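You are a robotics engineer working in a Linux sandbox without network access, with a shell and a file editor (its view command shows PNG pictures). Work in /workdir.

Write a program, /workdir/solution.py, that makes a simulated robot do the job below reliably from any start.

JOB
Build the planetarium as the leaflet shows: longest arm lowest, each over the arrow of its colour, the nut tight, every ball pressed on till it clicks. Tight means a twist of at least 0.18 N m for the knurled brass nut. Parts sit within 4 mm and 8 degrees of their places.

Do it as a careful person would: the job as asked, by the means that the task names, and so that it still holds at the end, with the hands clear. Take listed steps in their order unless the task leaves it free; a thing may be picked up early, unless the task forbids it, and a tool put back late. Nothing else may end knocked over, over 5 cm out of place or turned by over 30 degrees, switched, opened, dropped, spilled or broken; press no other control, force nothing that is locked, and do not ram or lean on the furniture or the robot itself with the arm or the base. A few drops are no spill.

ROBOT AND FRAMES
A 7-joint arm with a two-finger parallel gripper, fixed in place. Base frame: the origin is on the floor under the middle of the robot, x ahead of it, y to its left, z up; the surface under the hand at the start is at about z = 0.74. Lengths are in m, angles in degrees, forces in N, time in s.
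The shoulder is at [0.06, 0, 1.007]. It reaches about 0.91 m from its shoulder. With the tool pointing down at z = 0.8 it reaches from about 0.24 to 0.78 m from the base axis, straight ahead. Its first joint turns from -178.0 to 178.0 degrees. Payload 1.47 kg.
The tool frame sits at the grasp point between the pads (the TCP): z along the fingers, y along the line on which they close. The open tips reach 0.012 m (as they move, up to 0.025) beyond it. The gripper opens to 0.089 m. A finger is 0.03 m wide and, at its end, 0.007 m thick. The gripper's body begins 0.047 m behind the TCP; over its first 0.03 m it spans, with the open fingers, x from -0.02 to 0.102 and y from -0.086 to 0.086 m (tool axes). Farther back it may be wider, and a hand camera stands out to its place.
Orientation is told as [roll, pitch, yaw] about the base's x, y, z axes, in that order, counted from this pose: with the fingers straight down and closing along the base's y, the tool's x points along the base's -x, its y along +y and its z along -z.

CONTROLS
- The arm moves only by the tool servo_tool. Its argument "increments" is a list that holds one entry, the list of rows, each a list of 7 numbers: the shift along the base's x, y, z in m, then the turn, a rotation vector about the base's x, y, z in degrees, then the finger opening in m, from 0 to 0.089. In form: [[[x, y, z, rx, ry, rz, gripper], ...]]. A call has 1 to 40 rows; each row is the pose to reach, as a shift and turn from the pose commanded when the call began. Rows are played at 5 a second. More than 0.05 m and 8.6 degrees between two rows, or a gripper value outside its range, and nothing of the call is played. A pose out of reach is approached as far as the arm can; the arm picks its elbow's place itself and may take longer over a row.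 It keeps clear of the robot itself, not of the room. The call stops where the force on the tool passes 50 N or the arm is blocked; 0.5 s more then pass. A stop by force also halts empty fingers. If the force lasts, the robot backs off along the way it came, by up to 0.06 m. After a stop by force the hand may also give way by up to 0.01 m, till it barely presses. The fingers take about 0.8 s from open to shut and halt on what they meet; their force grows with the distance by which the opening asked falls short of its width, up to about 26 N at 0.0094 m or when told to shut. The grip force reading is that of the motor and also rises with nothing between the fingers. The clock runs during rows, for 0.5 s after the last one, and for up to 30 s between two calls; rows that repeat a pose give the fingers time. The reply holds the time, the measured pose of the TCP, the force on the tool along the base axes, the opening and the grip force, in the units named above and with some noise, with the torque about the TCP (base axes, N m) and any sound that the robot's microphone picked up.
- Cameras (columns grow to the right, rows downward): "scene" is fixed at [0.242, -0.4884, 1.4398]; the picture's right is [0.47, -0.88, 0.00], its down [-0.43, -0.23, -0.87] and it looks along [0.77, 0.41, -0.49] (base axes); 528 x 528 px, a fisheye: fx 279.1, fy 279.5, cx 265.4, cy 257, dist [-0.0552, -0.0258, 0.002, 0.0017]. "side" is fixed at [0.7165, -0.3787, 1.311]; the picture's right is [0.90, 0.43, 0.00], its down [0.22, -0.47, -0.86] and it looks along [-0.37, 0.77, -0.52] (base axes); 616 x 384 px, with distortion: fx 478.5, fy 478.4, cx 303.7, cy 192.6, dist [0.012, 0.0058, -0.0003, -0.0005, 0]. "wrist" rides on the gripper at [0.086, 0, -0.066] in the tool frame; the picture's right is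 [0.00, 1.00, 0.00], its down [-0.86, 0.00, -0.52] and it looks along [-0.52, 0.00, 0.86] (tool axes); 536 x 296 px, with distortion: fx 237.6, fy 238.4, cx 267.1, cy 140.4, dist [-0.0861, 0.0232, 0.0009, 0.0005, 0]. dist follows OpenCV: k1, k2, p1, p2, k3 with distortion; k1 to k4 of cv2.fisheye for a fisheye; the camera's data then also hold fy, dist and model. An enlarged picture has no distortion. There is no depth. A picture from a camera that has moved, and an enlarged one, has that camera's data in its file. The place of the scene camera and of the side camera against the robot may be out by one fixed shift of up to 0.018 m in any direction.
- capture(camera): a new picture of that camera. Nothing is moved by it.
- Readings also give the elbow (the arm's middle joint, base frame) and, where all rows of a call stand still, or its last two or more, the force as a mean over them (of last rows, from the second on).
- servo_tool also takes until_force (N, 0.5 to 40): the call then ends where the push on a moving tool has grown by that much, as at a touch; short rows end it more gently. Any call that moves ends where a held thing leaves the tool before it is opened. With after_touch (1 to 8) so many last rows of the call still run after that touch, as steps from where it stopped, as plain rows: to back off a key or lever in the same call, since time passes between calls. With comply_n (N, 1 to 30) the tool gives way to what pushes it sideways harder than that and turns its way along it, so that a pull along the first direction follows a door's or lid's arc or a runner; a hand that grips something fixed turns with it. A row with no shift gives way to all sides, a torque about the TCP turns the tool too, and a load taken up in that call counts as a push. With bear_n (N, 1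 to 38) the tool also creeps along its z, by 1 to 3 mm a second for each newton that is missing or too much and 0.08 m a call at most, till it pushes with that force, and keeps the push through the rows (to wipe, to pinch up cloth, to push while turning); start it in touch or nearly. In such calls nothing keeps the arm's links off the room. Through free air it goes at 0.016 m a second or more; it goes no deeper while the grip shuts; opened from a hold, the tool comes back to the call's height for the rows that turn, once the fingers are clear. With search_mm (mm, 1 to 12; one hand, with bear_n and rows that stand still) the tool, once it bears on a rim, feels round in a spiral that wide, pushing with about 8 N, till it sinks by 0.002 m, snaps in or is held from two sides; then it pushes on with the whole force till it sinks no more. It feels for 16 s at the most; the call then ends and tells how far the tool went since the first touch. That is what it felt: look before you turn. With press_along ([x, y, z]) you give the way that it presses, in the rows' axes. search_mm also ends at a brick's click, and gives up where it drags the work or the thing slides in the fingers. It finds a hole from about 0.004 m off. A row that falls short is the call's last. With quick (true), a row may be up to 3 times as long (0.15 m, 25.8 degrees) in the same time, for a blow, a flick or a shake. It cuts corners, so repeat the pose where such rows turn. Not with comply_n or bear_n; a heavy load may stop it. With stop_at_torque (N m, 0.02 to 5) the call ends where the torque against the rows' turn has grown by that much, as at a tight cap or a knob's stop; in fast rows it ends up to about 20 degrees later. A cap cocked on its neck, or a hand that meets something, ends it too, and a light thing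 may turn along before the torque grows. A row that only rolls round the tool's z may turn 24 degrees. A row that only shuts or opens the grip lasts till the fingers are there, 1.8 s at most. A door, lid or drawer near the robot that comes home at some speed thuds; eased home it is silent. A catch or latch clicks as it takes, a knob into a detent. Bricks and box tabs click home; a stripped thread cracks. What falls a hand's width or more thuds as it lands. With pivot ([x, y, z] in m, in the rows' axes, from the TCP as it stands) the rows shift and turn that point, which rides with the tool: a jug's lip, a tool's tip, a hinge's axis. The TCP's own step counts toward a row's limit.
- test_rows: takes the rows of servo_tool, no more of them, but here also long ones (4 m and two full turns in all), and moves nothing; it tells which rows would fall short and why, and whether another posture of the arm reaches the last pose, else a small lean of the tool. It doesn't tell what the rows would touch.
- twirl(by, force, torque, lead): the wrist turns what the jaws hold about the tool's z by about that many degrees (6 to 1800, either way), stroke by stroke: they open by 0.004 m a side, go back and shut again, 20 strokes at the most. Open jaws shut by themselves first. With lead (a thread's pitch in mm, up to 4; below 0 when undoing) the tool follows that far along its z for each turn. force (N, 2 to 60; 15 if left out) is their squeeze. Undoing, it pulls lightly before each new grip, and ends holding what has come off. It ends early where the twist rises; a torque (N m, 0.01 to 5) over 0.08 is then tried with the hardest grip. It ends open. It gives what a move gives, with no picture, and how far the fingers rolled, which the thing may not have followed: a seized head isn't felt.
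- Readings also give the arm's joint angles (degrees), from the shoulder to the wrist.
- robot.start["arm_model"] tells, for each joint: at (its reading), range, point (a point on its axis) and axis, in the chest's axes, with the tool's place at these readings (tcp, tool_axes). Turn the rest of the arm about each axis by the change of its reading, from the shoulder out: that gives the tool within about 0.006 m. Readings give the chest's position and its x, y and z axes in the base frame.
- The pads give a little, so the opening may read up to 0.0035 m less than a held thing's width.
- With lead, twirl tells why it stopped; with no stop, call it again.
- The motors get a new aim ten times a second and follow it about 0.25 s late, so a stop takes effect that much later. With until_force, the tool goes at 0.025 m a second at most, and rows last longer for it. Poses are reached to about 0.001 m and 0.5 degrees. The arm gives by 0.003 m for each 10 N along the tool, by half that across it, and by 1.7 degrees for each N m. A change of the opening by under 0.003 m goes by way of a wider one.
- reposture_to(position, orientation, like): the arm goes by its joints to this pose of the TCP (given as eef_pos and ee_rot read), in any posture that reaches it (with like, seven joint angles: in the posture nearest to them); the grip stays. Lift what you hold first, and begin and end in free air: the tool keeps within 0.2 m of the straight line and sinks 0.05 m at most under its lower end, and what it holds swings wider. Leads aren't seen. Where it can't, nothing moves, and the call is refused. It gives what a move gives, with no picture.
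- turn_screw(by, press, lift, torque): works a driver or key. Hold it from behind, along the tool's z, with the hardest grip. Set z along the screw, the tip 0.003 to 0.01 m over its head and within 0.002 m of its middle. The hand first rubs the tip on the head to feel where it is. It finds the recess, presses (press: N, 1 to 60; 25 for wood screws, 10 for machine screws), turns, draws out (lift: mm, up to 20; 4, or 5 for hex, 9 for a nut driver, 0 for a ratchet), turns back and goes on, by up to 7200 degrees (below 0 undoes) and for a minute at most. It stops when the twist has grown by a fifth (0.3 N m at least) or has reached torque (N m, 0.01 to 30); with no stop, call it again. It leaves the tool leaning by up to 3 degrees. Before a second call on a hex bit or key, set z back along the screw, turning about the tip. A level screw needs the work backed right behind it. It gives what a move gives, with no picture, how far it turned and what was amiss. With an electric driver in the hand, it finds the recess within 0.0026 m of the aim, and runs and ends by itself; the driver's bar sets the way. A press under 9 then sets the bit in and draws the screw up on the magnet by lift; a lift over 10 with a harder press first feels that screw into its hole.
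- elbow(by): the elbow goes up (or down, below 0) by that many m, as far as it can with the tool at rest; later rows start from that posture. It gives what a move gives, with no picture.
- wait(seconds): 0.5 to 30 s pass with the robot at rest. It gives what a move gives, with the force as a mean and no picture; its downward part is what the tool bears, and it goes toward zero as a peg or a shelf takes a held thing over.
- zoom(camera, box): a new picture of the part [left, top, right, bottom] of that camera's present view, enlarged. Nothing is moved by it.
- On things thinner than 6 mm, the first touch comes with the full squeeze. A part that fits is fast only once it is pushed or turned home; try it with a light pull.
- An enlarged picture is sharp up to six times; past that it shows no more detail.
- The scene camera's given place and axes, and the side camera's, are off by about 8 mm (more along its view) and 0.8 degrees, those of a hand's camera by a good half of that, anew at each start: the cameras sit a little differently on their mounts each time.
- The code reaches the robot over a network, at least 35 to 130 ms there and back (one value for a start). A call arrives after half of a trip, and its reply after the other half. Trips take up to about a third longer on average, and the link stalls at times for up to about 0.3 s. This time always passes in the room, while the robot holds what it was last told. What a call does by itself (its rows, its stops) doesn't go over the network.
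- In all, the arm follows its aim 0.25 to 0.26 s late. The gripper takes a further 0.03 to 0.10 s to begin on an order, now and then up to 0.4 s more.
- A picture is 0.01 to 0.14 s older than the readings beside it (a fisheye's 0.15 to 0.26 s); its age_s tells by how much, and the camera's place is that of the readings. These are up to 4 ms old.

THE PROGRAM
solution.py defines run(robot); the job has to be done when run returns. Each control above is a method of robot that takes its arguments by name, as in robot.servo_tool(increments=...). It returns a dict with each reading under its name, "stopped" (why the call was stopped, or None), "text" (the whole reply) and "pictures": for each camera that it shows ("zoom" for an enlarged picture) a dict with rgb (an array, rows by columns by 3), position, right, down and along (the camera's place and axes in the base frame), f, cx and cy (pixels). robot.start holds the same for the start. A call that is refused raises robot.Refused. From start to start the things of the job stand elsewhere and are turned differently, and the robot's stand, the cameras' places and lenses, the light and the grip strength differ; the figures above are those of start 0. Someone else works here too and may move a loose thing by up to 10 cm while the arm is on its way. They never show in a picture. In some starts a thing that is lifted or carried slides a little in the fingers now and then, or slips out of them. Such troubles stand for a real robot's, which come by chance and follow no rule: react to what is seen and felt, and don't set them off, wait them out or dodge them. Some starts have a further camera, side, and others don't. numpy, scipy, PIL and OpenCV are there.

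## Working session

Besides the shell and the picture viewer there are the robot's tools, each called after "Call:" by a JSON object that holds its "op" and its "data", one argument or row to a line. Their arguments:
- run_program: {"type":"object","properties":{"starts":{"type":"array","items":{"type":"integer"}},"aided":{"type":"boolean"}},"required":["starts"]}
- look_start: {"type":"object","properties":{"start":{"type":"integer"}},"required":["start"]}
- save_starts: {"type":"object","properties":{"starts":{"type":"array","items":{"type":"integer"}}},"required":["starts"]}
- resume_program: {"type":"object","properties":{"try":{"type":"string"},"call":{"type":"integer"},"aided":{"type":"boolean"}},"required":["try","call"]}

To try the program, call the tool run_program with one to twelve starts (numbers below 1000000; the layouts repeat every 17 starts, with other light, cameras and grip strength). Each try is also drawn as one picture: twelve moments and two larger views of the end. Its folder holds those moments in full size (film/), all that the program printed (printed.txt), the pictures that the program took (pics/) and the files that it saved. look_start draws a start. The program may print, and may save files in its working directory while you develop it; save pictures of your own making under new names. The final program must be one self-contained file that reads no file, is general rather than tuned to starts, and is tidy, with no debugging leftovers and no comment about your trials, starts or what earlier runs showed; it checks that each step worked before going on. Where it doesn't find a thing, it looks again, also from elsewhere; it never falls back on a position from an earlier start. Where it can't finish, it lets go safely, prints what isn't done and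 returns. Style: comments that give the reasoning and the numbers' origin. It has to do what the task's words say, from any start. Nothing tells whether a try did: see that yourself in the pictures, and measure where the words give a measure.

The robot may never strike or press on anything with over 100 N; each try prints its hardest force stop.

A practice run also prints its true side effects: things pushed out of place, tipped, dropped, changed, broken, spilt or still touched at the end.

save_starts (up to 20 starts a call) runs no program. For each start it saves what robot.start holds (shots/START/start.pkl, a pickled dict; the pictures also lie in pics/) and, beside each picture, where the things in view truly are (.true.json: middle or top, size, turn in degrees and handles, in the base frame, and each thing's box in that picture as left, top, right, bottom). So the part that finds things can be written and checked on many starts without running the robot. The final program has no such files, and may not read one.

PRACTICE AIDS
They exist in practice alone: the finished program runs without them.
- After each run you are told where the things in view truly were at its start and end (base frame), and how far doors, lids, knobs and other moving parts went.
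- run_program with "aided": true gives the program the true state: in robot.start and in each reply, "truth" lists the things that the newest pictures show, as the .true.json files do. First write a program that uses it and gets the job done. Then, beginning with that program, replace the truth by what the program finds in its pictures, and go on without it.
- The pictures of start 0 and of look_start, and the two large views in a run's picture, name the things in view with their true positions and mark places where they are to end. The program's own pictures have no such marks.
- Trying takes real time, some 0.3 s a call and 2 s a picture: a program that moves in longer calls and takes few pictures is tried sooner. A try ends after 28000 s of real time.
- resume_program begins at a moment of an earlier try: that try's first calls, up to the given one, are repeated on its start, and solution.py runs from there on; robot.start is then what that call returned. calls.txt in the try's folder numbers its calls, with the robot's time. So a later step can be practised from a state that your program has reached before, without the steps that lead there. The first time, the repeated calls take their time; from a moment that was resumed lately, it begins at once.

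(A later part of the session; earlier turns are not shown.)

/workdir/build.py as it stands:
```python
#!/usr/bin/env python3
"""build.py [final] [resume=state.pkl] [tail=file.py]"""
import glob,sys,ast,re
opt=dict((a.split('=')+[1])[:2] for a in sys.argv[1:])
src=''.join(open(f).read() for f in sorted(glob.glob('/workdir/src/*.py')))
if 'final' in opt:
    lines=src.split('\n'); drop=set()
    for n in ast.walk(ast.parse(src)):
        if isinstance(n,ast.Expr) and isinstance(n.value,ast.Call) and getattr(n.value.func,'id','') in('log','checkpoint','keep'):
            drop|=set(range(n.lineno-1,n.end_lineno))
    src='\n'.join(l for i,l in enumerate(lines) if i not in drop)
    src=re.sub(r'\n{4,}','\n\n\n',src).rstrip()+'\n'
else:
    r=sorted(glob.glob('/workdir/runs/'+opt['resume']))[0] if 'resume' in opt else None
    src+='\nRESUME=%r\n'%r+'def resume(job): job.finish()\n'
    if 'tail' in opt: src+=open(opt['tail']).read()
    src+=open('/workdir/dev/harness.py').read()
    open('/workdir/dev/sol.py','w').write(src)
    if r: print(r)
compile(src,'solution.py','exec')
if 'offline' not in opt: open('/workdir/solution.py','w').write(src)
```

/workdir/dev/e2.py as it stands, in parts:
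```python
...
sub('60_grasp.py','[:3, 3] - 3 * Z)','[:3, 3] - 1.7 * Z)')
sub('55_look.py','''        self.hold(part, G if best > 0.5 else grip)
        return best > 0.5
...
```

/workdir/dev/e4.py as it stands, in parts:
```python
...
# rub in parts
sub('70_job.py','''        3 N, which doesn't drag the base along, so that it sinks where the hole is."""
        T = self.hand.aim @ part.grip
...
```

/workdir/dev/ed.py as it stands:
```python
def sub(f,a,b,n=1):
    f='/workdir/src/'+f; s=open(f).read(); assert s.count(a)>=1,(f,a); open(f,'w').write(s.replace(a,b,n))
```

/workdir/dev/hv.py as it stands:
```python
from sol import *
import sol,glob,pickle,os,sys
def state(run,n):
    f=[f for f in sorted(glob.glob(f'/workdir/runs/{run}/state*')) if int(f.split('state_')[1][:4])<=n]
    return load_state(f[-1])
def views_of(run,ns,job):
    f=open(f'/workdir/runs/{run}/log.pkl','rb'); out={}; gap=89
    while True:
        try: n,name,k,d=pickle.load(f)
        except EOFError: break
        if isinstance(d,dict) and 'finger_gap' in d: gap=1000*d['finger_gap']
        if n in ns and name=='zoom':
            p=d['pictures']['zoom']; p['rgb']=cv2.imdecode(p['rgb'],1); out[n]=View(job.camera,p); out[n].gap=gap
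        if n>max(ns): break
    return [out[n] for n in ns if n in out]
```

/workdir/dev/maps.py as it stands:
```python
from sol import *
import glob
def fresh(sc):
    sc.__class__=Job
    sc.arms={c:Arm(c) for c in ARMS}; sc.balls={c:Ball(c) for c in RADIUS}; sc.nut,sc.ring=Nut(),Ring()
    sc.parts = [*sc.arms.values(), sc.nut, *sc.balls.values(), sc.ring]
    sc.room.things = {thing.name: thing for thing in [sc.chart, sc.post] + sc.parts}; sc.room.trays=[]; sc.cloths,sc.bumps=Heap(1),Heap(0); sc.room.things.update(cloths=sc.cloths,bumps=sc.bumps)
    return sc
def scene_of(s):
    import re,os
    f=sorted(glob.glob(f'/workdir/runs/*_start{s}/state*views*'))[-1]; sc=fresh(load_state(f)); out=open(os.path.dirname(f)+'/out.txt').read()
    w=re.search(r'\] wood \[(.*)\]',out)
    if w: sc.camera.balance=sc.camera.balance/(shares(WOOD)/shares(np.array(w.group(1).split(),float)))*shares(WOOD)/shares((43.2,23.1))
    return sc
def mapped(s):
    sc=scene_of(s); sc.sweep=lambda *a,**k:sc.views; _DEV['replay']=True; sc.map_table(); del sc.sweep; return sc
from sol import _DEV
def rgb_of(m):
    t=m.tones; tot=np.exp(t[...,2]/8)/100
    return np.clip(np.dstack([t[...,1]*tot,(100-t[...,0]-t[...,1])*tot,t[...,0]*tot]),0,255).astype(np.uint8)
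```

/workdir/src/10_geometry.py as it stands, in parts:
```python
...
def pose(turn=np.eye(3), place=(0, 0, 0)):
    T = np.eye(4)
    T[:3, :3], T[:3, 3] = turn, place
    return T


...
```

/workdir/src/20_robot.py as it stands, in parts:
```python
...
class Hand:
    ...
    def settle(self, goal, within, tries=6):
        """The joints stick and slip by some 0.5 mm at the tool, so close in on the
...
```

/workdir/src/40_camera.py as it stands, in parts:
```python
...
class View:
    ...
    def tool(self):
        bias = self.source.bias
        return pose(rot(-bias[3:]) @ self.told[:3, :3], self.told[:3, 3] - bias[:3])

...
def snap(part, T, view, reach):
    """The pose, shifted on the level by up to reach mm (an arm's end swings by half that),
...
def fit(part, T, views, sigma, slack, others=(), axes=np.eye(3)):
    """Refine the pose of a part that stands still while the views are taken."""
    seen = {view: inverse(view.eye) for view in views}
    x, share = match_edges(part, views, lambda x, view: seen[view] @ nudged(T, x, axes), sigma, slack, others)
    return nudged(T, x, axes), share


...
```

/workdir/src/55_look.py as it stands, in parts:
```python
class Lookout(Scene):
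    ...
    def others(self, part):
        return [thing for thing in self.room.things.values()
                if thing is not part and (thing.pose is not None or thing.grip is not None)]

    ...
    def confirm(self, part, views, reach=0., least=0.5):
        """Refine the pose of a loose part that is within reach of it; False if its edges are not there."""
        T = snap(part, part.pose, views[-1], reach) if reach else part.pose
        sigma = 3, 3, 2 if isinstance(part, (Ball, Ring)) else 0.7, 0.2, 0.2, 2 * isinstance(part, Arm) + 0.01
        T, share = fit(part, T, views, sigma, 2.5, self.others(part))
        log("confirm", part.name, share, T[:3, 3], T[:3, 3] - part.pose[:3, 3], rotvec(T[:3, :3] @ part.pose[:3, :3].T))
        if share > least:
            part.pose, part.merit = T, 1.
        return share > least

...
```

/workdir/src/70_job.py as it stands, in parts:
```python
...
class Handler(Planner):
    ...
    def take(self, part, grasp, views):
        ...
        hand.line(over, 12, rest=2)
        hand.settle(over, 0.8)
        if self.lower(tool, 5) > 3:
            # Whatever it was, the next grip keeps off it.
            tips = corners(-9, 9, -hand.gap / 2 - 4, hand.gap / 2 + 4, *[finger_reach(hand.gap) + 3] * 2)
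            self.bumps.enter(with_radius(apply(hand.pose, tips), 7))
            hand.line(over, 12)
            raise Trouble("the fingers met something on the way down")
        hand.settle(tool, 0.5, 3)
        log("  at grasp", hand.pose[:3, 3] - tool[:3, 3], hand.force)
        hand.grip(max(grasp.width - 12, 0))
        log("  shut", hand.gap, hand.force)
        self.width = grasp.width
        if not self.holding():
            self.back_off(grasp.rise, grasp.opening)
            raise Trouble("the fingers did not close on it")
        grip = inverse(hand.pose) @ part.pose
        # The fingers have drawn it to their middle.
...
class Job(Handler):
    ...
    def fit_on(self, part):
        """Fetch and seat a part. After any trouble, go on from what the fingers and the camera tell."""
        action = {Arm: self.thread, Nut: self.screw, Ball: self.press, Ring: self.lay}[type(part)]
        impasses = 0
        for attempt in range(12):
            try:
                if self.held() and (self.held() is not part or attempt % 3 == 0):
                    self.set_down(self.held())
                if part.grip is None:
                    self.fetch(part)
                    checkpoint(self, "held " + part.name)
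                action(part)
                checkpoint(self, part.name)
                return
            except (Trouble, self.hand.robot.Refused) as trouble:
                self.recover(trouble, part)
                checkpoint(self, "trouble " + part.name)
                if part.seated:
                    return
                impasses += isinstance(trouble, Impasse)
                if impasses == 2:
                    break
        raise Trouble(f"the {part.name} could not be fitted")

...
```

```bash
cd /workdir; for f in runs/02[456]_*/out.txt; do awk -v F=$(basename $(dirname $f)) '/plan white arm/{p=1; print F, $0} p&&/confirm white/{print "    ",$0} p&&/ lower |at grasp/{print "    ",$0} /shut/{if(p)print "    ",$0; p=0}' $f; done > /tmp/w.txt; python3 - <<'E'
import re
t=open('/tmp/w.txt').read()
for b in re.split(r'\n(?=0)',t):
    m=re.search(r'at grasp \[.*?\] \[(.*?)\]',b)
    if m:
        f=[float(x) for x in m[1].split()]
        if sum(x*x for x in f)**.5>2: print(b[:900])
E
```

```text
024_start118 [250 425s] plan white arm True 5.05 3.37 28 42.0 42 [-2.08  0.   29.78] lean 15.0
     [253 436s] confirm white arm 0.92 [302.16 436.96 739.89] [-0.01 -0.3  -0.35] [-0.   -0.    0.03]
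     [253 436s] confirm white arm 0.92 [302.17 437.08 739.94] [0.01 0.12 0.05] [-0.    0.02 -0.01]
     [255 439s]   lower [-0.03  0.6   1.16] [-1.2  -0.36  2.26]
     [258 443s]   at grasp [0.57 0.6  1.36] [-0.5 -0.7  6. ]
     [259 444s]   shut 28.0 [-0.12 -0.66  4.53]
026_start134 [462 888s] plan white arm True 3.08 1.27 28 42.0 42 [-0.    0.   28.84] lean 0.0
     [465 896s] confirm white arm 0.98 [347.55 448.63 745.  ] [-0.12  0.55 -0.99] [-0.01 -0.   -0.12]
     [465 896s] confirm white arm 0.94 [347.61 448.47 745.03] [ 0.06 -0.16  0.03] [ 0.05 -0.03  0.04]
     [468 901s]   lower [0.23 0.87 0.93] [-0.49  0.67  2.84]
     [471 904s]   at grasp [-0.07  0.47  0.83] [-1.4  1.8  4.6]
     [472 906s]   shut 28.0 [-2.39 -0.34  7.27]
026_start135 [231 362s] plan white arm True 4.86 3.35 28 42.0 42 [-7.07  0.   30.2 ] lean 15.0
     [234 375s] confirm white arm 0.74 [301.92 437.39 739.89] [-0.1   0.12 -0.98] [0.03 0.02 0.41]
     [234 375s] confirm white arm 0.81 [301.94 437.36 739.78] [ 0.02 -0.03 -0.11] [ 0.08  0.02 -0.22]
     [236 378s]   lower [-0.14  0.37  1.41] [-0.87 -0.86  2.99]
     [239 382s]   at grasp [-0.34  1.07  0.51] [0.  0.7 4. ]
     [240 383s]   shut 27.7 [-0.45 -0.11  3.23]
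026_start137 [442 667s] plan white arm True 3.12 0.86 28 42.0 42 [-0.    0.   27.91] lean -0.0
     [445 680s] confirm white arm 0.96 [ 66.95 514.47 746.17] [ 0.48 -0.36 -0.65] [-0.02 -0.02 -0.16]
     [445 680s] confirm white arm 0.96 [ 66.61 514.9  745.5 ] [-0.34  0.43 -0.67] [ 0.03 -0.02  0.05]
     [448 684s]   lower [ 0.84 -0.47  0.99] [ 0.48 -0.04  2.24]
     [451 687s]   at grasp [-0.36  0.73  0.59] [ 1.3 -0.2  4.8]
     [452 689s]   shut 28.1 [-1.27 -2.04  5.22]
```

```bash
cd /workdir/dev; cat > e1.py <<'E'
from ed import sub
sub('55_look.py','''        T = snap(part, part.pose, views[-1], reach) if reach else part.pose
        sigma = 3, 3, 2 if isinstance(part, (Ball, Ring)) else 0.7, 0.2, 0.2, 2 * isinstance(part, Arm) + 0.01
        T, share = fit(part, T, views, sigma, 2.5, self.others(part))
''','''        guesses = [snap(part, part.pose, views[-1], reach), part.pose] if reach else [part.pose]
        sigma = 3, 3, 2 if isinstance(part, (Ball, Ring)) else 0.7, 0.2, 0.2, 2 * isinstance(part, Arm) + 0.01
        T, share = max((fit(part, T, views, sigma, 2.5, self.others(part)) for T in guesses), key=lambda found: found[1])
''')
sub('70_job.py','''        hand.settle(tool, 0.5, 3)
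''','''        if hand.force[2] > 2:       # the tips have touched the ground, and are not to lean on it
            tool[2, 3] = hand.pose[2, 3] + 0.3
        hand.settle(tool, 0.5, 3)
''')
sub('70_job.py','for attempt in range(12):','for attempt in range(15):')
E
python3 e1.py; cd ..; python3 build.py; cd dev; (time python3 fake.py 44 > /tmp/f44.txt 2>&1) 2>/tmp/t44 & (cd /workdir/dev; time python3 fake.py 60 > /tmp/f60.txt 2>&1); wait; tail -5 /tmp/f44.txt /tmp/f60.txt | cut -c1-250
```

```text
real	0m44.294s
user	0m43.756s
sys	0m0.195s
tail: option used in invalid context -- 5
```

```bash
cd /workdir; tail -n 4 /tmp/f44.txt | cut -c1-250; tail -n 4 /tmp/f60.txt | cut -c1-250; cat /tmp/t44; nproc; cd dev; time python3 t_s2.py '02[456]_*' 2>&1 | tail -n 30 | cut -c1-200
```

```text
== 44
  regrasps ['brown planet'] sim 634 real 58 carry 249s, height pct [ 77.02 168.57 202.6  280.  ]
== 60
  regrasps [] sim 582 real 37 carry 229s, height pct [107.2  172.19 240.   280.  ]

real	1m5.732s
user	1m4.987s
sys	0m0.176s
2
024_start115 cloth 476 ['?orange planet [ 351. -248.] 0.41']
024_start116 cloth 556 ['orange planet weak 0.36 (0.36)']
024_start117 cloth 485 []
024_start118 cloth 508 ['yellow planet weak 0.32 (0.32)']
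024_start119 cloth 498 []
024_start120 cloth 535 ['yellow planet weak 0.42 (0.42)', 'orange planet weak 0.36 (0.36)']
024_start121 cloth 482 ['?orange planet [ 459. -433.] 0.42']
025_start113 cloth 495 ['white planet off 429 m 0.36', 'moon off 407 m 0.44', 'orange planet weak 0.35 (0.35)']
025_start115 cloth 476 ['moon weak 0.44 (0.44)', 'orange planet weak 0.43 (0.43)']
025_start121 cloth 482 ['orange planet weak 0.39 (0.40)']
025_start122 cloth 527 ['orange planet weak 0.32 (0.32)']
025_start123 cloth 517 []
025_start124 cloth 506 ['moon off 640 m 0.47', 'orange planet weak 0.35 (0.35)']
025_start125 cloth 545 ['moon off 415 m 0.55', 'orange planet weak 0.41 (0.41)']
025_start126 cloth 494 ['orange planet weak 0.43 (0.43)']
025_start127 cloth 528 []
025_start128 cloth 552 []
025_start129 cloth 499 ['white planet off 542 m 0.28']
026_start130 cloth 496 ['white planet weak 0.40 (0.34)', 'orange planet weak 0.26 (0.26)']
026_start131 cloth 513 ['orange planet weak 0.24 (0.24)']
026_start132 cloth 477 []
026_start133 cloth 558 ['orange planet MISSING']
026_start134 cloth 483 []
026_start135 cloth 511 ['moon off 603 m 0.60']
026_start136 cloth 463 ['white planet weak 0.40 (0.40)', 'orange planet weak 0.42 (0.42)']
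026_start137 cloth 534 ['?orange planet [810.  47.] 0.27']
026_start138 cloth 484 []
026_start139 cloth 527 ['moon off 296 m 0.53', 'orange planet weak 0.45 (0.45)']
026_start140 cloth 438 []
026_start141 cloth 500 ['moon weak 0.40 (0.40)', 'orange planet weak 0.39 (0.39)']
real	2m6.289s
user	3m52.563s
sys	0m1.434s
```

Call:
{"op": "run_program", "data": {
  "starts": [137,142,143,144,145,146,147,148,149,150,151,152]
}}

```text
start 137: the program ran to its end; ended at 1128 s after 714 calls; force stops 0; side effects: none; picture: runs/028_start137/film.png
truly, at the start (base frame, m): star chart base middle [0.408, 0.289, 0.809], turned 150.0 degrees; blue planet arm middle [0.241, 0.47, 0.799], turned 135.0 degrees; teal planet arm middle [0.199, 0.417, 0.793], turned 135.0 degrees; yellow planet arm middle [0.299, 0.525, 0.787], turned -26.0 degrees; flat planet ring middle [0.717, 0.073, 0.758], turned -45.0 degrees; orange planet arm middle [0.501, 0.489, 0.775], turned -67.0 degrees; red planet arm middle [0.112, 0.726, 0.769], turned -109.0 degrees; green planet arm middle [0.24, 0.644, 0.771], turned -45.0 degrees; white planet arm middle [0.083, 0.498, 0.763], turned -45.0 degrees; brown planet arm middle [0.414, 0.664, 0.751], turned 16.0 degrees; blue planet middle [0.636, 0.083, 0.76], turned 55.0 degrees; teal planet middle [0.532, 0.135, 0.76], turned -107.0 degrees; yellow planet middle [0.576, -0.063, 0.757], turned 11.0 degrees; orange planet middle [0.809, 0.045, 0.76], turned -88.0 degrees; red planet middle [0.681, 0.141, 0.756], turned -130.0 degrees; green planet middle [0.767, 0.0, 0.752], turned -49.0 degrees
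truly, at the end (base frame, m): star chart base middle [0.408, 0.289, 0.809], turned 149.0 degrees; blue planet arm middle [0.341, 0.271, 0.827], turned -165.0 degrees; teal planet arm middle [0.46, 0.258, 0.833], turned -30.0 degrees; yellow planet arm middle [0.394, 0.34, 0.839], turned 105.0 degrees; flat planet ring middle [0.379, 0.4, 0.894], turned -135.0 degrees; orange planet arm middle [0.385, 0.249, 0.845], turned -120.0 degrees; red planet arm middle [0.445, 0.298, 0.851], turned 14.0 degrees; green planet arm middle [0.376, 0.296, 0.859], turned 149.0 degrees; white planet arm middle [0.414, 0.266, 0.863], turned -76.0 degrees; brown planet arm middle [0.416, 0.302, 0.869], turned 59.0 degrees; blue planet middle [0.267, 0.251, 0.889], turned 100.0 degrees; teal planet middle [0.521, 0.223, 0.889], turned -105.0 degrees; yellow planet middle [0.378, 0.401, 0.892], turned 12.0 degrees; orange planet middle [0.357, 0.201, 0.895], turned 51.0 degrees; red planet middle [0.491, 0.31, 0.884], turned 92.0 degrees; green planet middle [0.347, 0.325, 0.886], turned 52.0 degrees
The planetarium is built.

start 142: the program ran to its end; ended at 1089 s after 674 calls; force stops 0; side effects: none; picture: runs/028_start142/film.png
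truly, at the start (base frame, m): star chart base middle [0.421, 0.302, 0.809], turned 46.0 degrees; blue planet arm middle [0.277, 0.527, 0.799], turned 153.0 degrees; teal planet arm middle [0.234, 0.452, 0.793], turned 135.0 degrees; yellow planet arm middle [0.531, 0.534, 0.781], turned -73.0 degrees; flat planet ring middle [0.752, 0.109, 0.758], turned -45.0 degrees; orange planet arm middle [0.273, 0.663, 0.781], turned 113.0 degrees; red planet arm middle [0.415, 0.689, 0.769], turned -50.0 degrees; green planet arm middle [0.071, 0.647, 0.765], turned 57.0 degrees; white planet arm middle [0.119, 0.533, 0.763], turned -45.0 degrees; brown planet arm middle [0.181, 0.752, 0.751], turned 111.0 degrees; blue planet middle [0.663, 0.073, 0.76], turned -16.0 degrees; teal planet middle [0.593, 0.07, 0.76], turned -12.0 degrees; yellow planet middle [0.569, -0.007, 0.757], turned 64.0 degrees; orange planet middle [0.81, 0.25, 0.76], turned 113.0 degrees; red planet middle [0.651, 0.293, 0.75], turned 29.0 degrees; green planet middle [0.471, 0.075, 0.752], turned -94.0 degrees
truly, at the end (base frame, m): star chart base middle [0.421, 0.302, 0.809], turned 46.0 degrees; blue planet arm middle [0.419, 0.37, 0.827], turned 91.0 degrees; teal planet arm middle [0.379, 0.258, 0.833], turned -134.0 degrees; yellow planet arm middle [0.474, 0.303, 0.839], turned 1.0 degrees; flat planet ring middle [0.536, 0.304, 0.894], turned 110.0 degrees; orange planet arm middle [0.388, 0.334, 0.845], turned 136.0 degrees; red planet arm middle [0.421, 0.263, 0.851], turned -89.0 degrees; green planet arm middle [0.435, 0.331, 0.859], turned 46.0 degrees; white planet arm middle [0.397, 0.301, 0.863], turned -179.0 degrees; brown planet arm middle [0.432, 0.291, 0.869], turned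 -44.0 degrees; blue planet middle [0.418, 0.448, 0.889], turned -174.0 degrees; teal planet middle [0.33, 0.207, 0.889], turned 139.0 degrees; yellow planet middle [0.536, 0.304, 0.892], turned 79.0 degrees; orange planet middle [0.348, 0.372, 0.895], turned -39.0 degrees; red planet middle [0.422, 0.216, 0.884], turned -16.0 degrees; green planet middle [0.47, 0.352, 0.886], turned -3.0 degrees
nut: it is no longer there
orange planet: it did not come up
The planetarium is built.

start 143: the program ran to its end; ended at 1177 s after 715 calls; force stops 0; side effects: none; picture: runs/028_start143/film.png
truly, at the start (base frame, m): star chart base middle [0.481, 0.334, 0.809], turned -44.0 degrees; blue planet arm middle [0.297, 0.26, 0.793], turned -48.0 degrees; teal planet arm middle [0.348, 0.387, 0.787], turned 41.0 degrees; yellow planet arm middle [0.229, 0.426, 0.787], turned 153.0 degrees; flat planet ring middle [0.717, 0.073, 0.758], turned -45.0 degrees; orange planet arm middle [0.354, 0.129, 0.775], turned -48.0 degrees; red planet arm middle [0.073, 0.654, 0.769], turned 66.0 degrees; green planet arm middle [0.331, 0.703, 0.765], turned 102.0 degrees; white planet arm middle [0.242, 0.629, 0.763], turned 101.0 degrees; brown planet arm middle [0.209, 0.787, 0.751], turned 58.0 degrees; blue planet middle [0.595, 0.249, 0.754], turned -4.0 degrees; teal planet middle [0.858, 0.133, 0.754], turned 4.0 degrees; yellow planet middle [0.53, 0.109, 0.763], turned -19.0 degrees; orange planet middle [0.675, 0.334, 0.76], turned -111.0 degrees; red planet middle [0.814, 0.066, 0.75], turned 137.0 degrees; green planet middle [0.706, 0.293, 0.752], turned 35.0 degrees
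truly, at the end (base frame, m): star chart base middle [0.481, 0.334, 0.809], turned -44.0 degrees; blue planet arm middle [0.549, 0.335, 0.827], turned 1.0 degrees; teal planet arm middle [0.437, 0.376, 0.833], turned 136.0 degrees; yellow planet arm middle [0.481, 0.28, 0.839], turned -89.0 degrees; flat planet ring middle [0.482, 0.218, 0.894], turned -178.0 degrees; orange planet arm middle [0.512, 0.367, 0.845], turned 46.0 degrees; red planet arm middle [0.442, 0.333, 0.851], turned -180.0 degrees; green planet arm middle [0.51, 0.319, 0.859], turned -44.0 degrees; white planet arm middle [0.48, 0.357, 0.863], turned 91.0 degrees; brown planet arm middle [0.469, 0.322, 0.869], turned -134.0 degrees; blue planet middle [0.627, 0.336, 0.889], turned -48.0 degrees; teal planet middle [0.386, 0.425, 0.889], turned -71.0 degrees; yellow planet middle [0.482, 0.218, 0.892], turned -64.0 degrees; orange planet middle [0.551, 0.406, 0.895], turned 84.0 degrees; red planet middle [0.394, 0.333, 0.884], turned 105.0 degrees; green planet middle [0.532, 0.284, 0.886], turned 140.0 degrees
nut: it did not come up
The planetarium is built.

start 144: the program ran to its end; ended at 1243 s after 754 calls; force stops 0; side effects: none; picture: runs/028_start144/film.png
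truly, at the start (base frame, m): star chart base middle [0.364, 0.475, 0.809], turned -48.0 degrees; blue planet arm middle [0.155, 0.563, 0.799], turned 136.0 degrees; teal planet arm middle [0.23, 0.352, 0.787], turned 167.0 degrees; yellow planet arm middle [0.362, 0.653, 0.781], turned -44.0 degrees; flat planet ring middle [0.611, 0.179, 0.758], turned -45.0 degrees; orange planet arm middle [0.218, 0.597, 0.781], turned 136.0 degrees; red planet arm middle [0.231, 0.757, 0.769], turned -45.0 degrees; green planet arm middle [0.149, 0.737, 0.771], turned -44.0 degrees; white planet arm middle [0.029, 0.588, 0.763], turned 142.0 degrees; brown planet arm middle [0.032, 0.751, 0.751], turned 57.0 degrees; blue planet middle [0.513, 0.365, 0.754], turned -25.0 degrees; teal planet middle [0.527, 0.333, 0.759], turned 131.0 degrees; yellow planet middle [0.61, 0.416, 0.757], turned -6.0 degrees; orange planet middle [0.588, 0.03, 0.76], turned 63.0 degrees; red planet middle [0.548, 0.083, 0.755], turned 169.0 degrees; green planet middle [0.651, 0.281, 0.758], turned -62.0 degrees
truly, at the end (base frame, m): star chart base middle [0.364, 0.474, 0.809], turned -48.0 degrees; blue planet arm middle [0.432, 0.471, 0.827], turned -3.0 degrees; teal planet arm middle [0.323, 0.519, 0.833], turned 132.0 degrees; yellow planet arm middle [0.361, 0.421, 0.839], turned -93.0 degrees; flat planet ring middle [0.358, 0.358, 0.894], turned 30.0 degrees; orange planet arm middle [0.398, 0.505, 0.845], turned 42.0 degrees; red planet arm middle [0.325, 0.476, 0.851], turned 177.0 degrees; green planet arm middle [0.392, 0.458, 0.859], turned -48.0 degrees; white planet arm middle [0.365, 0.498, 0.863], turned 87.0 degrees; brown planet arm middle [0.352, 0.464, 0.869], turned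 -138.0 degrees; blue planet middle [0.509, 0.468, 0.889], turned 156.0 degrees; teal planet middle [0.275, 0.571, 0.889], turned 58.0 degrees; yellow planet middle [0.358, 0.359, 0.892], turned 84.0 degrees; orange planet middle [0.439, 0.542, 0.895], turned 34.0 degrees; red planet middle [0.278, 0.479, 0.884], turned 99.0 degrees; green planet middle [0.411, 0.422, 0.886], turned 74.0 degrees
The planetarium is built.

start 145: the program ran to its end; ended at 1301 s after 802 calls; force stops 0; side effects: none; picture: runs/028_start145/film.png
truly, at the start (base frame, m): star chart base middle [0.58, 0.057, 0.809], turned 2.0 degrees; blue planet arm middle [0.403, 0.262, 0.799], turned 90.0 degrees; teal planet arm middle [0.645, 0.323, 0.787], turned 72.0 degrees; yellow planet arm middle [0.539, 0.247, 0.787], turned 90.0 degrees; flat planet ring middle [0.459, -0.355, 0.758], turned -90.0 degrees; orange planet arm middle [0.416, -0.003, 0.775], turned -103.0 degrees; red planet arm middle [0.331, 0.329, 0.775], turned 76.0 degrees; green planet arm middle [0.421, 0.531, 0.765], turned -126.0 degrees; white planet arm middle [0.307, 0.522, 0.757], turned -114.0 degrees; brown planet arm middle [0.339, 0.222, 0.757], turned -41.0 degrees; blue planet middle [0.601, -0.096, 0.754], turned -26.0 degrees; teal planet middle [0.363, -0.484, 0.752], turned 25.0 degrees; yellow planet middle [0.355, -0.146, 0.757], turned -148.0 degrees; orange planet middle [0.375, -0.315, 0.766], turned 156.0 degrees; red planet middle [0.255, -0.156, 0.75], turned 10.0 degrees; green planet middle [0.428, -0.138, 0.752], turned 178.0 degrees
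truly, at the end (base frame, m): star chart base middle [0.58, 0.057, 0.809], turned 2.0 degrees; blue planet arm middle [0.627, 0.107, 0.827], turned 47.0 degrees; teal planet arm middle [0.519, 0.055, 0.833], turned -178.0 degrees; yellow planet arm middle [0.618, 0.02, 0.839], turned -44.0 degrees; flat planet ring middle [0.664, -0.023, 0.894], turned -105.0 degrees; orange planet arm middle [0.578, 0.103, 0.845], turned 92.0 degrees; red planet arm middle [0.553, 0.029, 0.851], turned -133.0 degrees; green planet arm middle [0.611, 0.068, 0.859], turned 1.0 degrees; white planet arm middle [0.562, 0.073, 0.863], turned 137.0 degrees; brown planet arm middle [0.58, 0.041, 0.869], turned -89.0 degrees; blue planet middle [0.68, 0.163, 0.889], turned -55.0 degrees; teal planet middle [0.449, 0.053, 0.889], turned 96.0 degrees; yellow planet middle [0.664, -0.023, 0.892], turned -177.0 degrees; orange planet middle [0.577, 0.158, 0.895], turned -84.0 degrees; red planet middle [0.521, -0.006, 0.884], turned 69.0 degrees; green planet middle [0.651, 0.058, 0.886], turned -91.0 degrees
white planet: the hand did not get there
white planet: it can't be seated in this grip
The planetarium is built.

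start 146: the program ran to its end; ended at 1385 s after 834 calls; force stops 0; side effects: none; picture: runs/028_start146/film.png
truly, at the start (base frame, m): star chart base middle [0.407, 0.406, 0.809], turned -45.0 degrees; blue planet arm middle [0.021, 0.478, 0.793], turned -53.0 degrees; teal planet arm middle [0.258, 0.33, 0.787], turned -42.0 degrees; yellow planet arm middle [0.406, 0.615, 0.781], turned -47.0 degrees; flat planet ring middle [0.646, 0.144, 0.758], turned -45.0 degrees; orange planet arm middle [0.289, 0.483, 0.775], turned 37.0 degrees; red planet arm middle [0.126, 0.682, 0.775], turned -93.0 degrees; green planet arm middle [0.314, 0.774, 0.765], turned -179.0 degrees; white planet arm middle [0.189, 0.527, 0.763], turned -77.0 degrees; brown planet arm middle [0.075, 0.532, 0.757], turned 180.0 degrees; blue planet middle [0.692, 0.079, 0.754], turned -8.0 degrees; teal planet middle [0.402, 0.216, 0.754], turned -100.0 degrees; yellow planet middle [0.599, 0.262, 0.761], turned 30.0 degrees; orange planet middle [0.501, 0.217, 0.766], turned 71.0 degrees; red planet middle [0.363, 0.283, 0.75], turned -125.0 degrees; green planet middle [0.755, 0.145, 0.752], turned -65.0 degrees
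truly, at the end (base frame, m): star chart base middle [0.406, 0.406, 0.809], turned -45.0 degrees; blue planet arm middle [0.475, 0.407, 0.827], turned 1.0 degrees; teal planet arm middle [0.363, 0.449, 0.833], turned 135.0 degrees; yellow planet arm middle [0.407, 0.353, 0.839], turned -90.0 degrees; flat planet ring middle [0.407, 0.29, 0.894], turned -60.0 degrees; orange planet arm middle [0.438, 0.439, 0.845], turned 46.0 degrees; red planet arm middle [0.368, 0.406, 0.851], turned -180.0 degrees; green planet arm middle [0.435, 0.392, 0.859], turned -45.0 degrees; white planet arm middle [0.406, 0.43, 0.863], turned 90.0 degrees; brown planet arm middle [0.395, 0.395, 0.869], turned -135.0 degrees; blue planet middle [0.552, 0.409, 0.889], turned 7.0 degrees; teal planet middle [0.313, 0.498, 0.889], turned -55.0 degrees; yellow planet middle [0.407, 0.29, 0.892], turned -50.0 degrees; orange planet middle [0.477, 0.478, 0.895], turned 117.0 degrees; red planet middle [0.32, 0.406, 0.884], turned -79.0 degrees; green planet middle [0.457, 0.356, 0.886], turned -156.0 degrees
blue arm: the hand did not get there
blue arm: the hand did not get there
The planetarium is built.

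start 147: the program ran to its end; ended at 1216 s after 752 calls; force stops 0; side effects: none; picture: runs/028_start147/film.png
truly, at the start (base frame, m): star chart base middle [0.534, -0.095, 0.809], turned -120.0 degrees; blue planet arm middle [0.447, 0.168, 0.799], turned -56.0 degrees; teal planet arm middle [0.634, 0.153, 0.787], turned 100.0 degrees; yellow planet arm middle [0.55, 0.137, 0.787], turned 90.0 degrees; flat planet ring middle [0.457, -0.468, 0.758], turned -90.0 degrees; orange planet arm middle [0.278, -0.037, 0.775], turned 100.0 degrees; red planet arm middle [0.247, 0.218, 0.769], turned -96.0 degrees; green planet arm middle [0.592, 0.323, 0.765], turned 123.0 degrees; white planet arm middle [0.419, 0.299, 0.763], turned 10.0 degrees; brown planet arm middle [0.511, 0.418, 0.751], turned 33.0 degrees; blue planet middle [0.535, -0.541, 0.754], turned -177.0 degrees; teal planet middle [0.333, -0.48, 0.76], turned -160.0 degrees; yellow planet middle [0.266, -0.201, 0.757], turned 1.0 degrees; orange planet middle [0.315, -0.554, 0.76], turned 175.0 degrees; red planet middle [0.604, -0.404, 0.75], turned -32.0 degrees; green planet middle [0.247, -0.499, 0.752], turned 174.0 degrees
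truly, at the end (base frame, m): star chart base middle [0.534, -0.095, 0.809], turned -121.0 degrees; blue planet arm middle [0.551, -0.161, 0.827], turned -75.0 degrees; teal planet arm middle [0.564, -0.043, 0.833], turned 60.0 degrees; yellow planet arm middle [0.482, -0.109, 0.839], turned -165.0 degrees; flat planet ring middle [0.457, -0.468, 0.758], turned -90.0 degrees; orange planet arm middle [0.573, -0.119, 0.845], turned -30.0 degrees; red planet arm middle [0.524, -0.058, 0.851], turned 104.0 degrees; green planet arm middle [0.527, -0.127, 0.859], turned -121.0 degrees; white planet arm middle [0.556, -0.089, 0.863], turned 14.0 degrees; brown planet arm middle [0.52, -0.087, 0.869], turned 149.0 degrees; blue planet middle [0.571, -0.236, 0.889], turned 48.0 degrees; teal planet middle [0.6, 0.018, 0.889], turned -54.0 degrees; yellow planet middle [0.266, -0.201, 0.757], turned 1.0 degrees; orange planet middle [0.315, -0.554, 0.76], turned 175.0 degrees; red planet middle [0.512, -0.012, 0.884], turned -167.0 degrees; green planet middle [0.498, -0.156, 0.886], turned 158.0 degrees
yellow planet: it is no longer there
yellow planet: it is no longer there
yellow planet: it is no longer there
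yellow planet: it is no longer there
yellow planet: it is no longer there
yellow planet: it is no longer there
yellow planet: it is no longer there
yellow planet: it is no longer there
yellow planet: it is no longer there
yellow planet: it is no longer there
yellow planet: it is no longer there
yellow planet: it is no longer there
yellow planet: it is no longer there
yellow planet: it is no longer there
yellow planet: it is no longer there
Stopped, as the yellow planet could not be fitted. Not fitted: yellow planet, orange planet, ring

start 148: the program ran to its end; ended at 1137 s after 725 calls; force stops 0; side effects: none; picture: runs/028_start148/film.png
truly, at the start (base frame, m): star chart base middle [0.581, 0.065, 0.809], turned -3.0 degrees; blue planet arm middle [0.487, 0.291, 0.799], turned 139.0 degrees; teal planet arm middle [0.385, 0.304, 0.793], turned 90.0 degrees; yellow planet arm middle [0.409, 0.004, 0.781], turned -91.0 degrees; flat planet ring middle [0.509, -0.305, 0.758], turned -90.0 degrees; orange planet arm middle [0.304, 0.115, 0.775], turned -105.0 degrees; red planet arm middle [0.367, 0.574, 0.769], turned -8.0 degrees; green planet arm middle [0.499, 0.42, 0.771], turned 154.0 degrees; white planet arm middle [0.326, 0.506, 0.757], turned 176.0 degrees; brown planet arm middle [0.59, 0.286, 0.757], turned 86.0 degrees; blue planet middle [0.391, -0.312, 0.757], turned 116.0 degrees; teal planet middle [0.58, -0.268, 0.76], turned -70.0 degrees; yellow planet middle [0.31, -0.117, 0.757], turned -121.0 degrees; orange planet middle [0.687, -0.207, 0.76], turned -116.0 degrees; red planet middle [0.434, -0.37, 0.75], turned 61.0 degrees; green planet middle [0.301, -0.235, 0.752], turned 113.0 degrees
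truly, at the end (base frame, m): star chart base middle [0.581, 0.065, 0.809], turned -3.0 degrees; blue planet arm middle [0.632, 0.111, 0.827], turned 42.0 degrees; teal planet arm middle [0.52, 0.067, 0.833], turned 178.0 degrees; yellow planet arm middle [0.617, 0.025, 0.839], turned -48.0 degrees; flat planet ring middle [0.659, -0.022, 0.894], turned 135.0 degrees; orange planet arm middle [0.583, 0.111, 0.845], turned 87.0 degrees; red planet arm middle [0.552, 0.039, 0.851], turned -138.0 degrees; green planet arm middle [0.612, 0.073, 0.859], turned -3.0 degrees; white planet arm middle [0.565, 0.082, 0.863], turned 132.0 degrees; brown planet arm middle [0.58, 0.049, 0.869], turned -93.0 degrees; blue planet middle [0.689, 0.163, 0.889], turned -91.0 degrees; teal planet middle [0.45, 0.07, 0.889], turned -102.0 degrees; yellow planet middle [0.659, -0.021, 0.892], turned -136.0 degrees; orange planet middle [0.586, 0.165, 0.895], turned 124.0 degrees; red planet middle [0.517, 0.007, 0.884], turned -138.0 degrees; green planet middle [0.651, 0.061, 0.886], turned -173.0 degrees
sun: the fingers met something on the way down
orange planet: the fingers met something on the way down
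The planetarium is built.

start 149: the program ran to its end; ended at 1178 s after 745 calls; force stops 0; side effects: none; picture: runs/028_start149/film.png
truly, at the start (base frame, m): star chart base middle [0.643, 0.136, 0.809], turned 88.0 degrees; blue planet arm middle [0.503, 0.412, 0.799], turned 90.0 degrees; teal planet arm middle [0.435, 0.404, 0.793], turned 90.0 degrees; yellow planet arm middle [0.633, 0.274, 0.781], turned -3.0 degrees; flat planet ring middle [0.559, -0.205, 0.758], turned -90.0 degrees; orange planet arm middle [0.59, 0.438, 0.781], turned -121.0 degrees; red planet arm middle [0.533, 0.543, 0.775], turned 164.0 degrees; green planet arm middle [0.754, 0.495, 0.765], turned -167.0 degrees; white planet arm middle [0.473, 0.631, 0.757], turned 30.0 degrees; brown planet arm middle [0.599, 0.674, 0.751], turned -25.0 degrees; blue planet middle [0.574, 0.011, 0.754], turned 4.0 degrees; teal planet middle [0.409, 0.078, 0.754], turned 160.0 degrees; yellow planet middle [0.471, 0.058, 0.757], turned 65.0 degrees; orange planet middle [0.353, -0.247, 0.76], turned -40.0 degrees; red planet middle [0.392, -0.082, 0.756], turned -173.0 degrees; green planet middle [0.47, 0.234, 0.752], turned -59.0 degrees
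truly, at the end (base frame, m): star chart base middle [0.643, 0.136, 0.809], turned 88.0 degrees; blue planet arm middle [0.596, 0.186, 0.827], turned 133.0 degrees; teal planet arm middle [0.641, 0.075, 0.833], turned -92.0 degrees; yellow planet arm middle [0.682, 0.173, 0.839], turned 43.0 degrees; flat planet ring middle [0.727, 0.216, 0.894], turned 180.0 degrees; orange planet arm middle [0.597, 0.137, 0.845], turned 178.0 degrees; red planet arm middle [0.67, 0.108, 0.851], turned -47.0 degrees; green planet arm middle [0.634, 0.167, 0.859], turned 88.0 degrees; white planet arm middle [0.626, 0.12, 0.863], turned -137.0 degrees; brown planet arm middle [0.659, 0.135, 0.869], turned -2.0 degrees; blue planet middle [0.543, 0.242, 0.889], turned 3.0 degrees; teal planet middle [0.64, 0.005, 0.889], turned 70.0 degrees; yellow planet middle [0.727, 0.216, 0.892], turned -175.0 degrees; orange planet middle [0.542, 0.139, 0.895], turned 21.0 degrees; red planet middle [0.702, 0.074, 0.884], turned -86.0 degrees; green planet middle [0.646, 0.207, 0.886], turned -30.0 degrees
The planetarium is built.

start 150: the program ran to its end; ended at 1117 s after 700 calls; force stops 0; side effects: none; picture: runs/028_start150/film.png
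truly, at the start (base frame, m): star chart base middle [0.333, 0.329, 0.809], turned 122.0 degrees; blue planet arm middle [0.022, 0.397, 0.793], turned 137.0 degrees; teal planet arm middle [0.044, 0.474, 0.793], turned 151.0 degrees; yellow planet arm middle [0.507, 0.411, 0.781], turned -64.0 degrees; flat planet ring middle [0.646, 0.073, 0.758], turned -45.0 degrees; orange planet arm middle [0.381, 0.58, 0.775], turned 103.0 degrees; red planet arm middle [0.096, 0.547, 0.775], turned 126.0 degrees; green planet arm middle [0.169, 0.644, 0.771], turned -45.0 degrees; white planet arm middle [0.018, 0.689, 0.757], turned 90.0 degrees; brown planet arm middle [0.208, 0.441, 0.757], turned -134.0 degrees; blue planet middle [0.363, 0.109, 0.751], turned 46.0 degrees; teal planet middle [0.442, 0.247, 0.754], turned -39.0 degrees; yellow planet middle [0.693, 0.154, 0.763], turned -34.0 degrees; orange planet middle [0.701, 0.015, 0.76], turned -94.0 degrees; red planet middle [0.668, -0.041, 0.75], turned -140.0 degrees; green planet middle [0.31, 0.142, 0.752], turned 172.0 degrees
truly, at the end (base frame, m): star chart base middle [0.333, 0.328, 0.809], turned 123.0 degrees; blue planet arm middle [0.267, 0.343, 0.827], turned 168.0 degrees; teal planet arm middle [0.366, 0.277, 0.833], turned -57.0 degrees; yellow planet arm middle [0.344, 0.381, 0.839], turned 78.0 degrees; flat planet ring middle [0.357, 0.442, 0.894], turned -15.0 degrees; orange planet arm middle [0.295, 0.304, 0.845], turned -147.0 degrees; red planet arm middle [0.371, 0.32, 0.851], turned -12.0 degrees; green planet arm middle [0.309, 0.349, 0.859], turned 122.0 degrees; white planet arm middle [0.328, 0.305, 0.863], turned -103.0 degrees; brown planet arm middle [0.347, 0.337, 0.869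], turned 33.0 degrees; blue planet middle [0.191, 0.36, 0.889], turned 84.0 degrees; teal planet middle [0.405, 0.219, 0.889], turned -128.0 degrees; yellow planet middle [0.357, 0.442, 0.892], turned 131.0 degrees; orange planet middle [0.248, 0.274, 0.895], turned -65.0 degrees; red planet middle [0.417, 0.31, 0.884], turned 174.0 degrees; green planet middle [0.296, 0.388, 0.886], turned -23.0 degrees
The planetarium is built.

start 151: the program ran to its end; ended at 707 s after 478 calls; force stops 0; side effects: none; picture: runs/028_start151/film.png
truly, at the start (base frame, m): star chart base middle [0.526, 0.038, 0.809], turned -89.0 degrees; blue planet arm middle [0.361, 0.066, 0.793], turned -117.0 degrees; teal planet arm middle [0.413, 0.289, 0.793], turned 137.0 degrees; yellow planet arm middle [0.675, 0.246, 0.781], turned 97.0 degrees; flat planet ring middle [0.509, -0.305, 0.758], turned -90.0 degrees; orange planet arm middle [0.544, 0.175, 0.775], turned -170.0 degrees; red planet arm middle [0.695, 0.459, 0.769], turned -34.0 degrees; green planet arm middle [0.547, 0.431, 0.771], turned 177.0 degrees; white planet arm middle [0.36, 0.428, 0.763], turned -59.0 degrees; brown planet arm middle [0.405, 0.589, 0.751], turned 56.0 degrees; blue planet middle [0.465, -0.044, 0.751], turned -5.0 degrees; teal planet middle [0.319, -0.375, 0.754], turned -133.0 degrees; yellow planet middle [0.657, -0.036, 0.757], turned 89.0 degrees; orange planet middle [0.561, -0.098, 0.76], turned 98.0 degrees; red planet middle [0.348, -0.157, 0.754], turned 154.0 degrees; green planet middle [0.519, -0.406, 0.75], turned 13.0 degrees
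truly, at the end (base frame, m): star chart base middle [0.526, 0.038, 0.809], turned -89.0 degrees; blue planet arm middle [0.575, -0.01, 0.827], turned -44.0 degrees; teal planet arm middle [0.525, 0.099, 0.833], turned 91.0 degrees; yellow planet arm middle [0.489, -0.002, 0.838], turned -134.0 degrees; flat planet ring middle [0.509, -0.305, 0.758], turned -90.0 degrees; orange planet arm middle [0.574, 0.038, 0.844], turned 1.0 degrees; red planet arm middle [0.644, 0.47, 0.75], turned -43.0 degrees; green planet arm middle [0.483, 0.337, 0.771], turned 30.0 degrees; white planet arm middle [0.36, 0.428, 0.763], turned -59.0 degrees; brown planet arm middle [0.405, 0.589, 0.751], turned 56.0 degrees; blue planet middle [0.375, -0.487, 0.751], turned 176.0 degrees; teal planet middle [0.319, -0.375, 0.754], turned -133.0 degrees; yellow planet middle [0.671, -0.17, 0.757], turned 149.0 degrees; orange planet middle [0.561, -0.098, 0.76], turned 98.0 degrees; red planet middle [0.348, -0.157, 0.754], turned 154.0 degrees; green planet middle [0.519, -0.406, 0.75], turned 13.0 degrees
yellow arm: it is not seen in the hand
yellow arm: it is not seen in the hand
yellow arm: it is not seen in the hand
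red arm: the hand did not get there
red arm: there is no room for the fingers round it
red arm: there is no room for the fingers round it
red arm: there is no room for the fingers round it
red arm: there is no room for the fingers round it
red arm: there is no room for the fingers round it
red arm: there is no room for the fingers round it
red arm: there is no room for the fingers round it
red arm: there is no room for the fingers round it
red arm: there is no room for the fingers round it
red arm: there is no room for the fingers round it
red arm: there is no room for the fingers round it
red arm: there is no room for the fingers round it
red arm: there is no room for the fingers round it
red arm: there is no room for the fingers round it
Stopped, as the red arm could not be fitted. Not fitted: red arm, green arm, white arm, brown arm, nut, sun, red planet, green planet, white planet, brown planet, moon, blue planet, teal planet, yellow planet, orange planet, ring

start 152: the program ran to its end; ended at 1271 s after 879 calls; force stops 0; side effects: none; picture: runs/028_start152/film.png
truly, at the start (base frame, m): star chart base middle [0.549, 0.018, 0.809], turned 149.0 degrees; blue planet arm middle [0.506, 0.2, 0.799], turned -12.0 degrees; teal planet arm middle [0.385, 0.254, 0.793], turned 90.0 degrees; yellow planet arm middle [0.679, 0.339, 0.781], turned 63.0 degrees; flat planet ring middle [0.509, -0.355, 0.758], turned -90.0 degrees; orange planet arm middle [0.652, 0.498, 0.775], turned -6.0 degrees; red planet arm middle [0.461, 0.408, 0.775], turned -2.0 degrees; green planet arm middle [0.575, 0.386, 0.771], turned -90.0 degrees; white planet arm middle [0.294, 0.415, 0.757], turned -110.0 degrees; brown planet arm middle [0.536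, 0.287, 0.757], turned -152.0 degrees; blue planet middle [0.344, -0.141, 0.754], turned -57.0 degrees; teal planet middle [0.631, -0.142, 0.754], turned 151.0 degrees; yellow planet middle [0.418, -0.444, 0.757], turned -174.0 degrees; orange planet middle [0.422, -0.277, 0.766], turned 156.0 degrees; red planet middle [0.473, -0.276, 0.756], turned -149.0 degrees; green planet middle [0.564, -0.425, 0.752], turned -164.0 degrees
truly, at the end (base frame, m): star chart base middle [0.549, 0.018, 0.809], turned 149.0 degrees; blue planet arm middle [0.483, 0.001, 0.827], turned -166.0 degrees; teal planet arm middle [0.601, -0.013, 0.833], turned -31.0 degrees; yellow planet arm middle [0.536, 0.07, 0.839], turned 104.0 degrees; flat planet ring middle [0.52, 0.13, 0.894], turned 90.0 degrees; orange planet arm middle [0.525, -0.022, 0.845], turned -121.0 degrees; red planet arm middle [0.586, 0.027, 0.851], turned 14.0 degrees; green planet arm middle [0.517, 0.025, 0.859], turned 149.0 degrees; white planet arm middle [0.554, -0.005, 0.863], turned -76.0 degrees; brown planet arm middle [0.557, 0.032, 0.869], turned 59.0 degrees; blue planet middle [0.407, -0.018, 0.889], turned 154.0 degrees; teal planet middle [0.661, -0.049, 0.889], turned -73.0 degrees; yellow planet middle [0.52, 0.13, 0.892], turned -114.0 degrees; orange planet middle [0.497, -0.069, 0.895], turned 155.0 degrees; red planet middle [0.632, 0.039, 0.884], turned -59.0 degrees; green planet middle [0.488, 0.054, 0.886], turned 151.0 degrees
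green arm: it is no longer there
moon: it is no longer there
The planetarium is built.
```

```bash
cd /workdir; cp -r src src_028; grep -n "yellow planet" runs/028_start147/out.txt | head -40 | cut -c1-200
```

```text
51:[77 67s]    cand yellow planet [ 265.48 -200.5   757.61] 0.88 0.77 1
52:[77 67s]    cand yellow planet [366.23 -13.06 757.5 ] 0.41 0.5 1
70:[77 67s] found yellow planet [ 265.48 -200.5   757.61] 0.0 0.8
108:[81 76s] fenced yellow planet 154.74 False
523:[585 971s] confirm yellow planet 0.92 [ 265.58 -201.25  758.12] [ 0.1  -0.74  0.5 ] [-0.  0. -0.]
524:[588 974s] orient yellow planet 0.87 spare -0.04 tilt 0.71 69.17 evidence 101.12
525:[588 974s] plan yellow planet True 0.34 0.34 37.0 51.0 42 [-1.06  0.   11.28] lean -20.0
526:[592 982s] confirm yellow planet 0.75 [ 262.31 -197.65  756.65] [-3.43  3.54 -2.6 ] [-0.03 -0.03  0.  ]
527:[592 982s] confirm yellow planet 0.34 [ 263.19 -198.65  757.32] [ 0.88 -1.    0.67] [-0.01 -0.01  0.  ]
528:[592 982s] TROUBLE yellow planet it is no longer there
531:[598 988s] confirm yellow planet 0.97 [ 265.76 -200.61  756.62] [ 3.45 -2.96 -0.04] [-0.   -0.01  0.  ]
532:[601 992s] orient yellow planet 0.8 spare -0.4 tilt 0.71 69.17 evidence 86.3
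533:[601 992s] plan yellow planet True 0.45 0.45 37.0 51.0 42 [-1.06  0.   11.65] lean -20.0
534:[604 999s] confirm yellow planet 0.72 [ 262.7  -197.44  756.7 ] [-3.27  3.49 -2.21] [-0.03 -0.04  0.  ]
535:[604 999s] confirm yellow planet 0.34 [ 263.37 -198.34  757.2 ] [ 0.67 -0.9   0.5 ] [ 0.01 -0.04 -0.  ]
536:[604 999s] TROUBLE yellow planet it is no longer there
538:[609 1004s] confirm yellow planet 0.98 [ 265.89 -200.77  756.8 ] [ 3.19 -3.33  0.1 ] [-0.   -0.01 -0.  ]
539:[612 1008s] orient yellow planet 0.81 spare -0.45 tilt 0.71 69.17 evidence 86.03
540:[612 1008s] plan yellow planet True 0.47 0.47 37.0 51.0 42 [-1.06  0.   11.71] lean -20.0
541:[615 1015s] confirm yellow planet 0.74 [ 262.61 -197.77  756.57] [-3.47  3.26 -2.28] [-0.04 -0.03  0.  ]
542:[615 1015s] confirm yellow planet 0.34 [ 263.34 -198.63  757.16] [ 0.73 -0.86  0.58] [-0.   -0.04 -0.  ]
543:[615 1015s] TROUBLE yellow planet it is no longer there
545:[620 1020s] confirm yellow planet 0.98 [ 265.89 -200.42  756.69] [ 3.28 -2.65  0.12] [-0.   -0.01 -0.  ]
546:[623 1024s] orient yellow planet 0.8 spare -0.57 tilt 0.71 69.17 evidence 82.21
547:[623 1024s] plan yellow planet True 0.51 0.51 37.0 51.0 42 [-1.06  0.   11.84] lean -20.0
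548:[626 1031s] confirm yellow planet 0.76 [ 262.34 -197.67  756.65] [-3.79  3.04 -2.08] [-0.04 -0.03  0.  ]
549:[626 1031s] confirm yellow planet 0.37 [ 263.4  -198.92  757.47] [ 1.06 -1.25  0.82] [ 0.01 -0.02 -0.  ]
550:[626 1031s] TROUBLE yellow planet it is no longer there
552:[631 1036s] confirm yellow planet 0.99 [ 265.85 -200.5   756.7 ] [ 3.51 -2.82  0.05] [-0. -0. -0.]
553:[634 1040s] orient yellow planet 0.79 spare -0.39 tilt 0.71 69.17 evidence 83.23
554:[634 1040s] plan yellow planet True 0.45 0.45 37.0 51.0 42 [-1.06  0.   11.64] lean -20.0
555:[637 1047s] confirm yellow planet 0.73 [ 262.53 -197.7   756.59] [-3.59  3.1  -2.32] [-0.04 -0.03  0.  ]
556:[637 1047s] confirm yellow planet 0.36 [ 263.47 -198.71  757.33] [ 0.93 -1.    0.74] [-0.02 -0.02  0.  ]
557:[637 1047s] TROUBLE yellow planet it is no longer there
559:[642 1052s] confirm yellow planet 0.98 [ 265.76 -200.81  756.82] [ 3.23 -3.11  0.23] [-0.   -0.01 -0.  ]
560:[645 1056s] orient yellow planet 0.76 spare -0.38 tilt 0.71 69.17 evidence 84.6
561:[645 1056s] plan yellow planet True 0.44 0.44 37.0 51.0 42 [-1.06  0.   11.63] lean -20.0
562:[648 1063s] confirm yellow planet 0.74 [ 262.78 -197.66  756.61] [-3.07  3.4  -2.32] [-0.03 -0.04  0.  ]
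563:[648 1063s] confirm yellow planet 0.38 [ 263.68 -198.74  757.31] [ 0.9  -1.09  0.7 ] [ 0.   -0.03  0.  ]
564:[648 1063s] TROUBLE yellow planet it is no longer there
```

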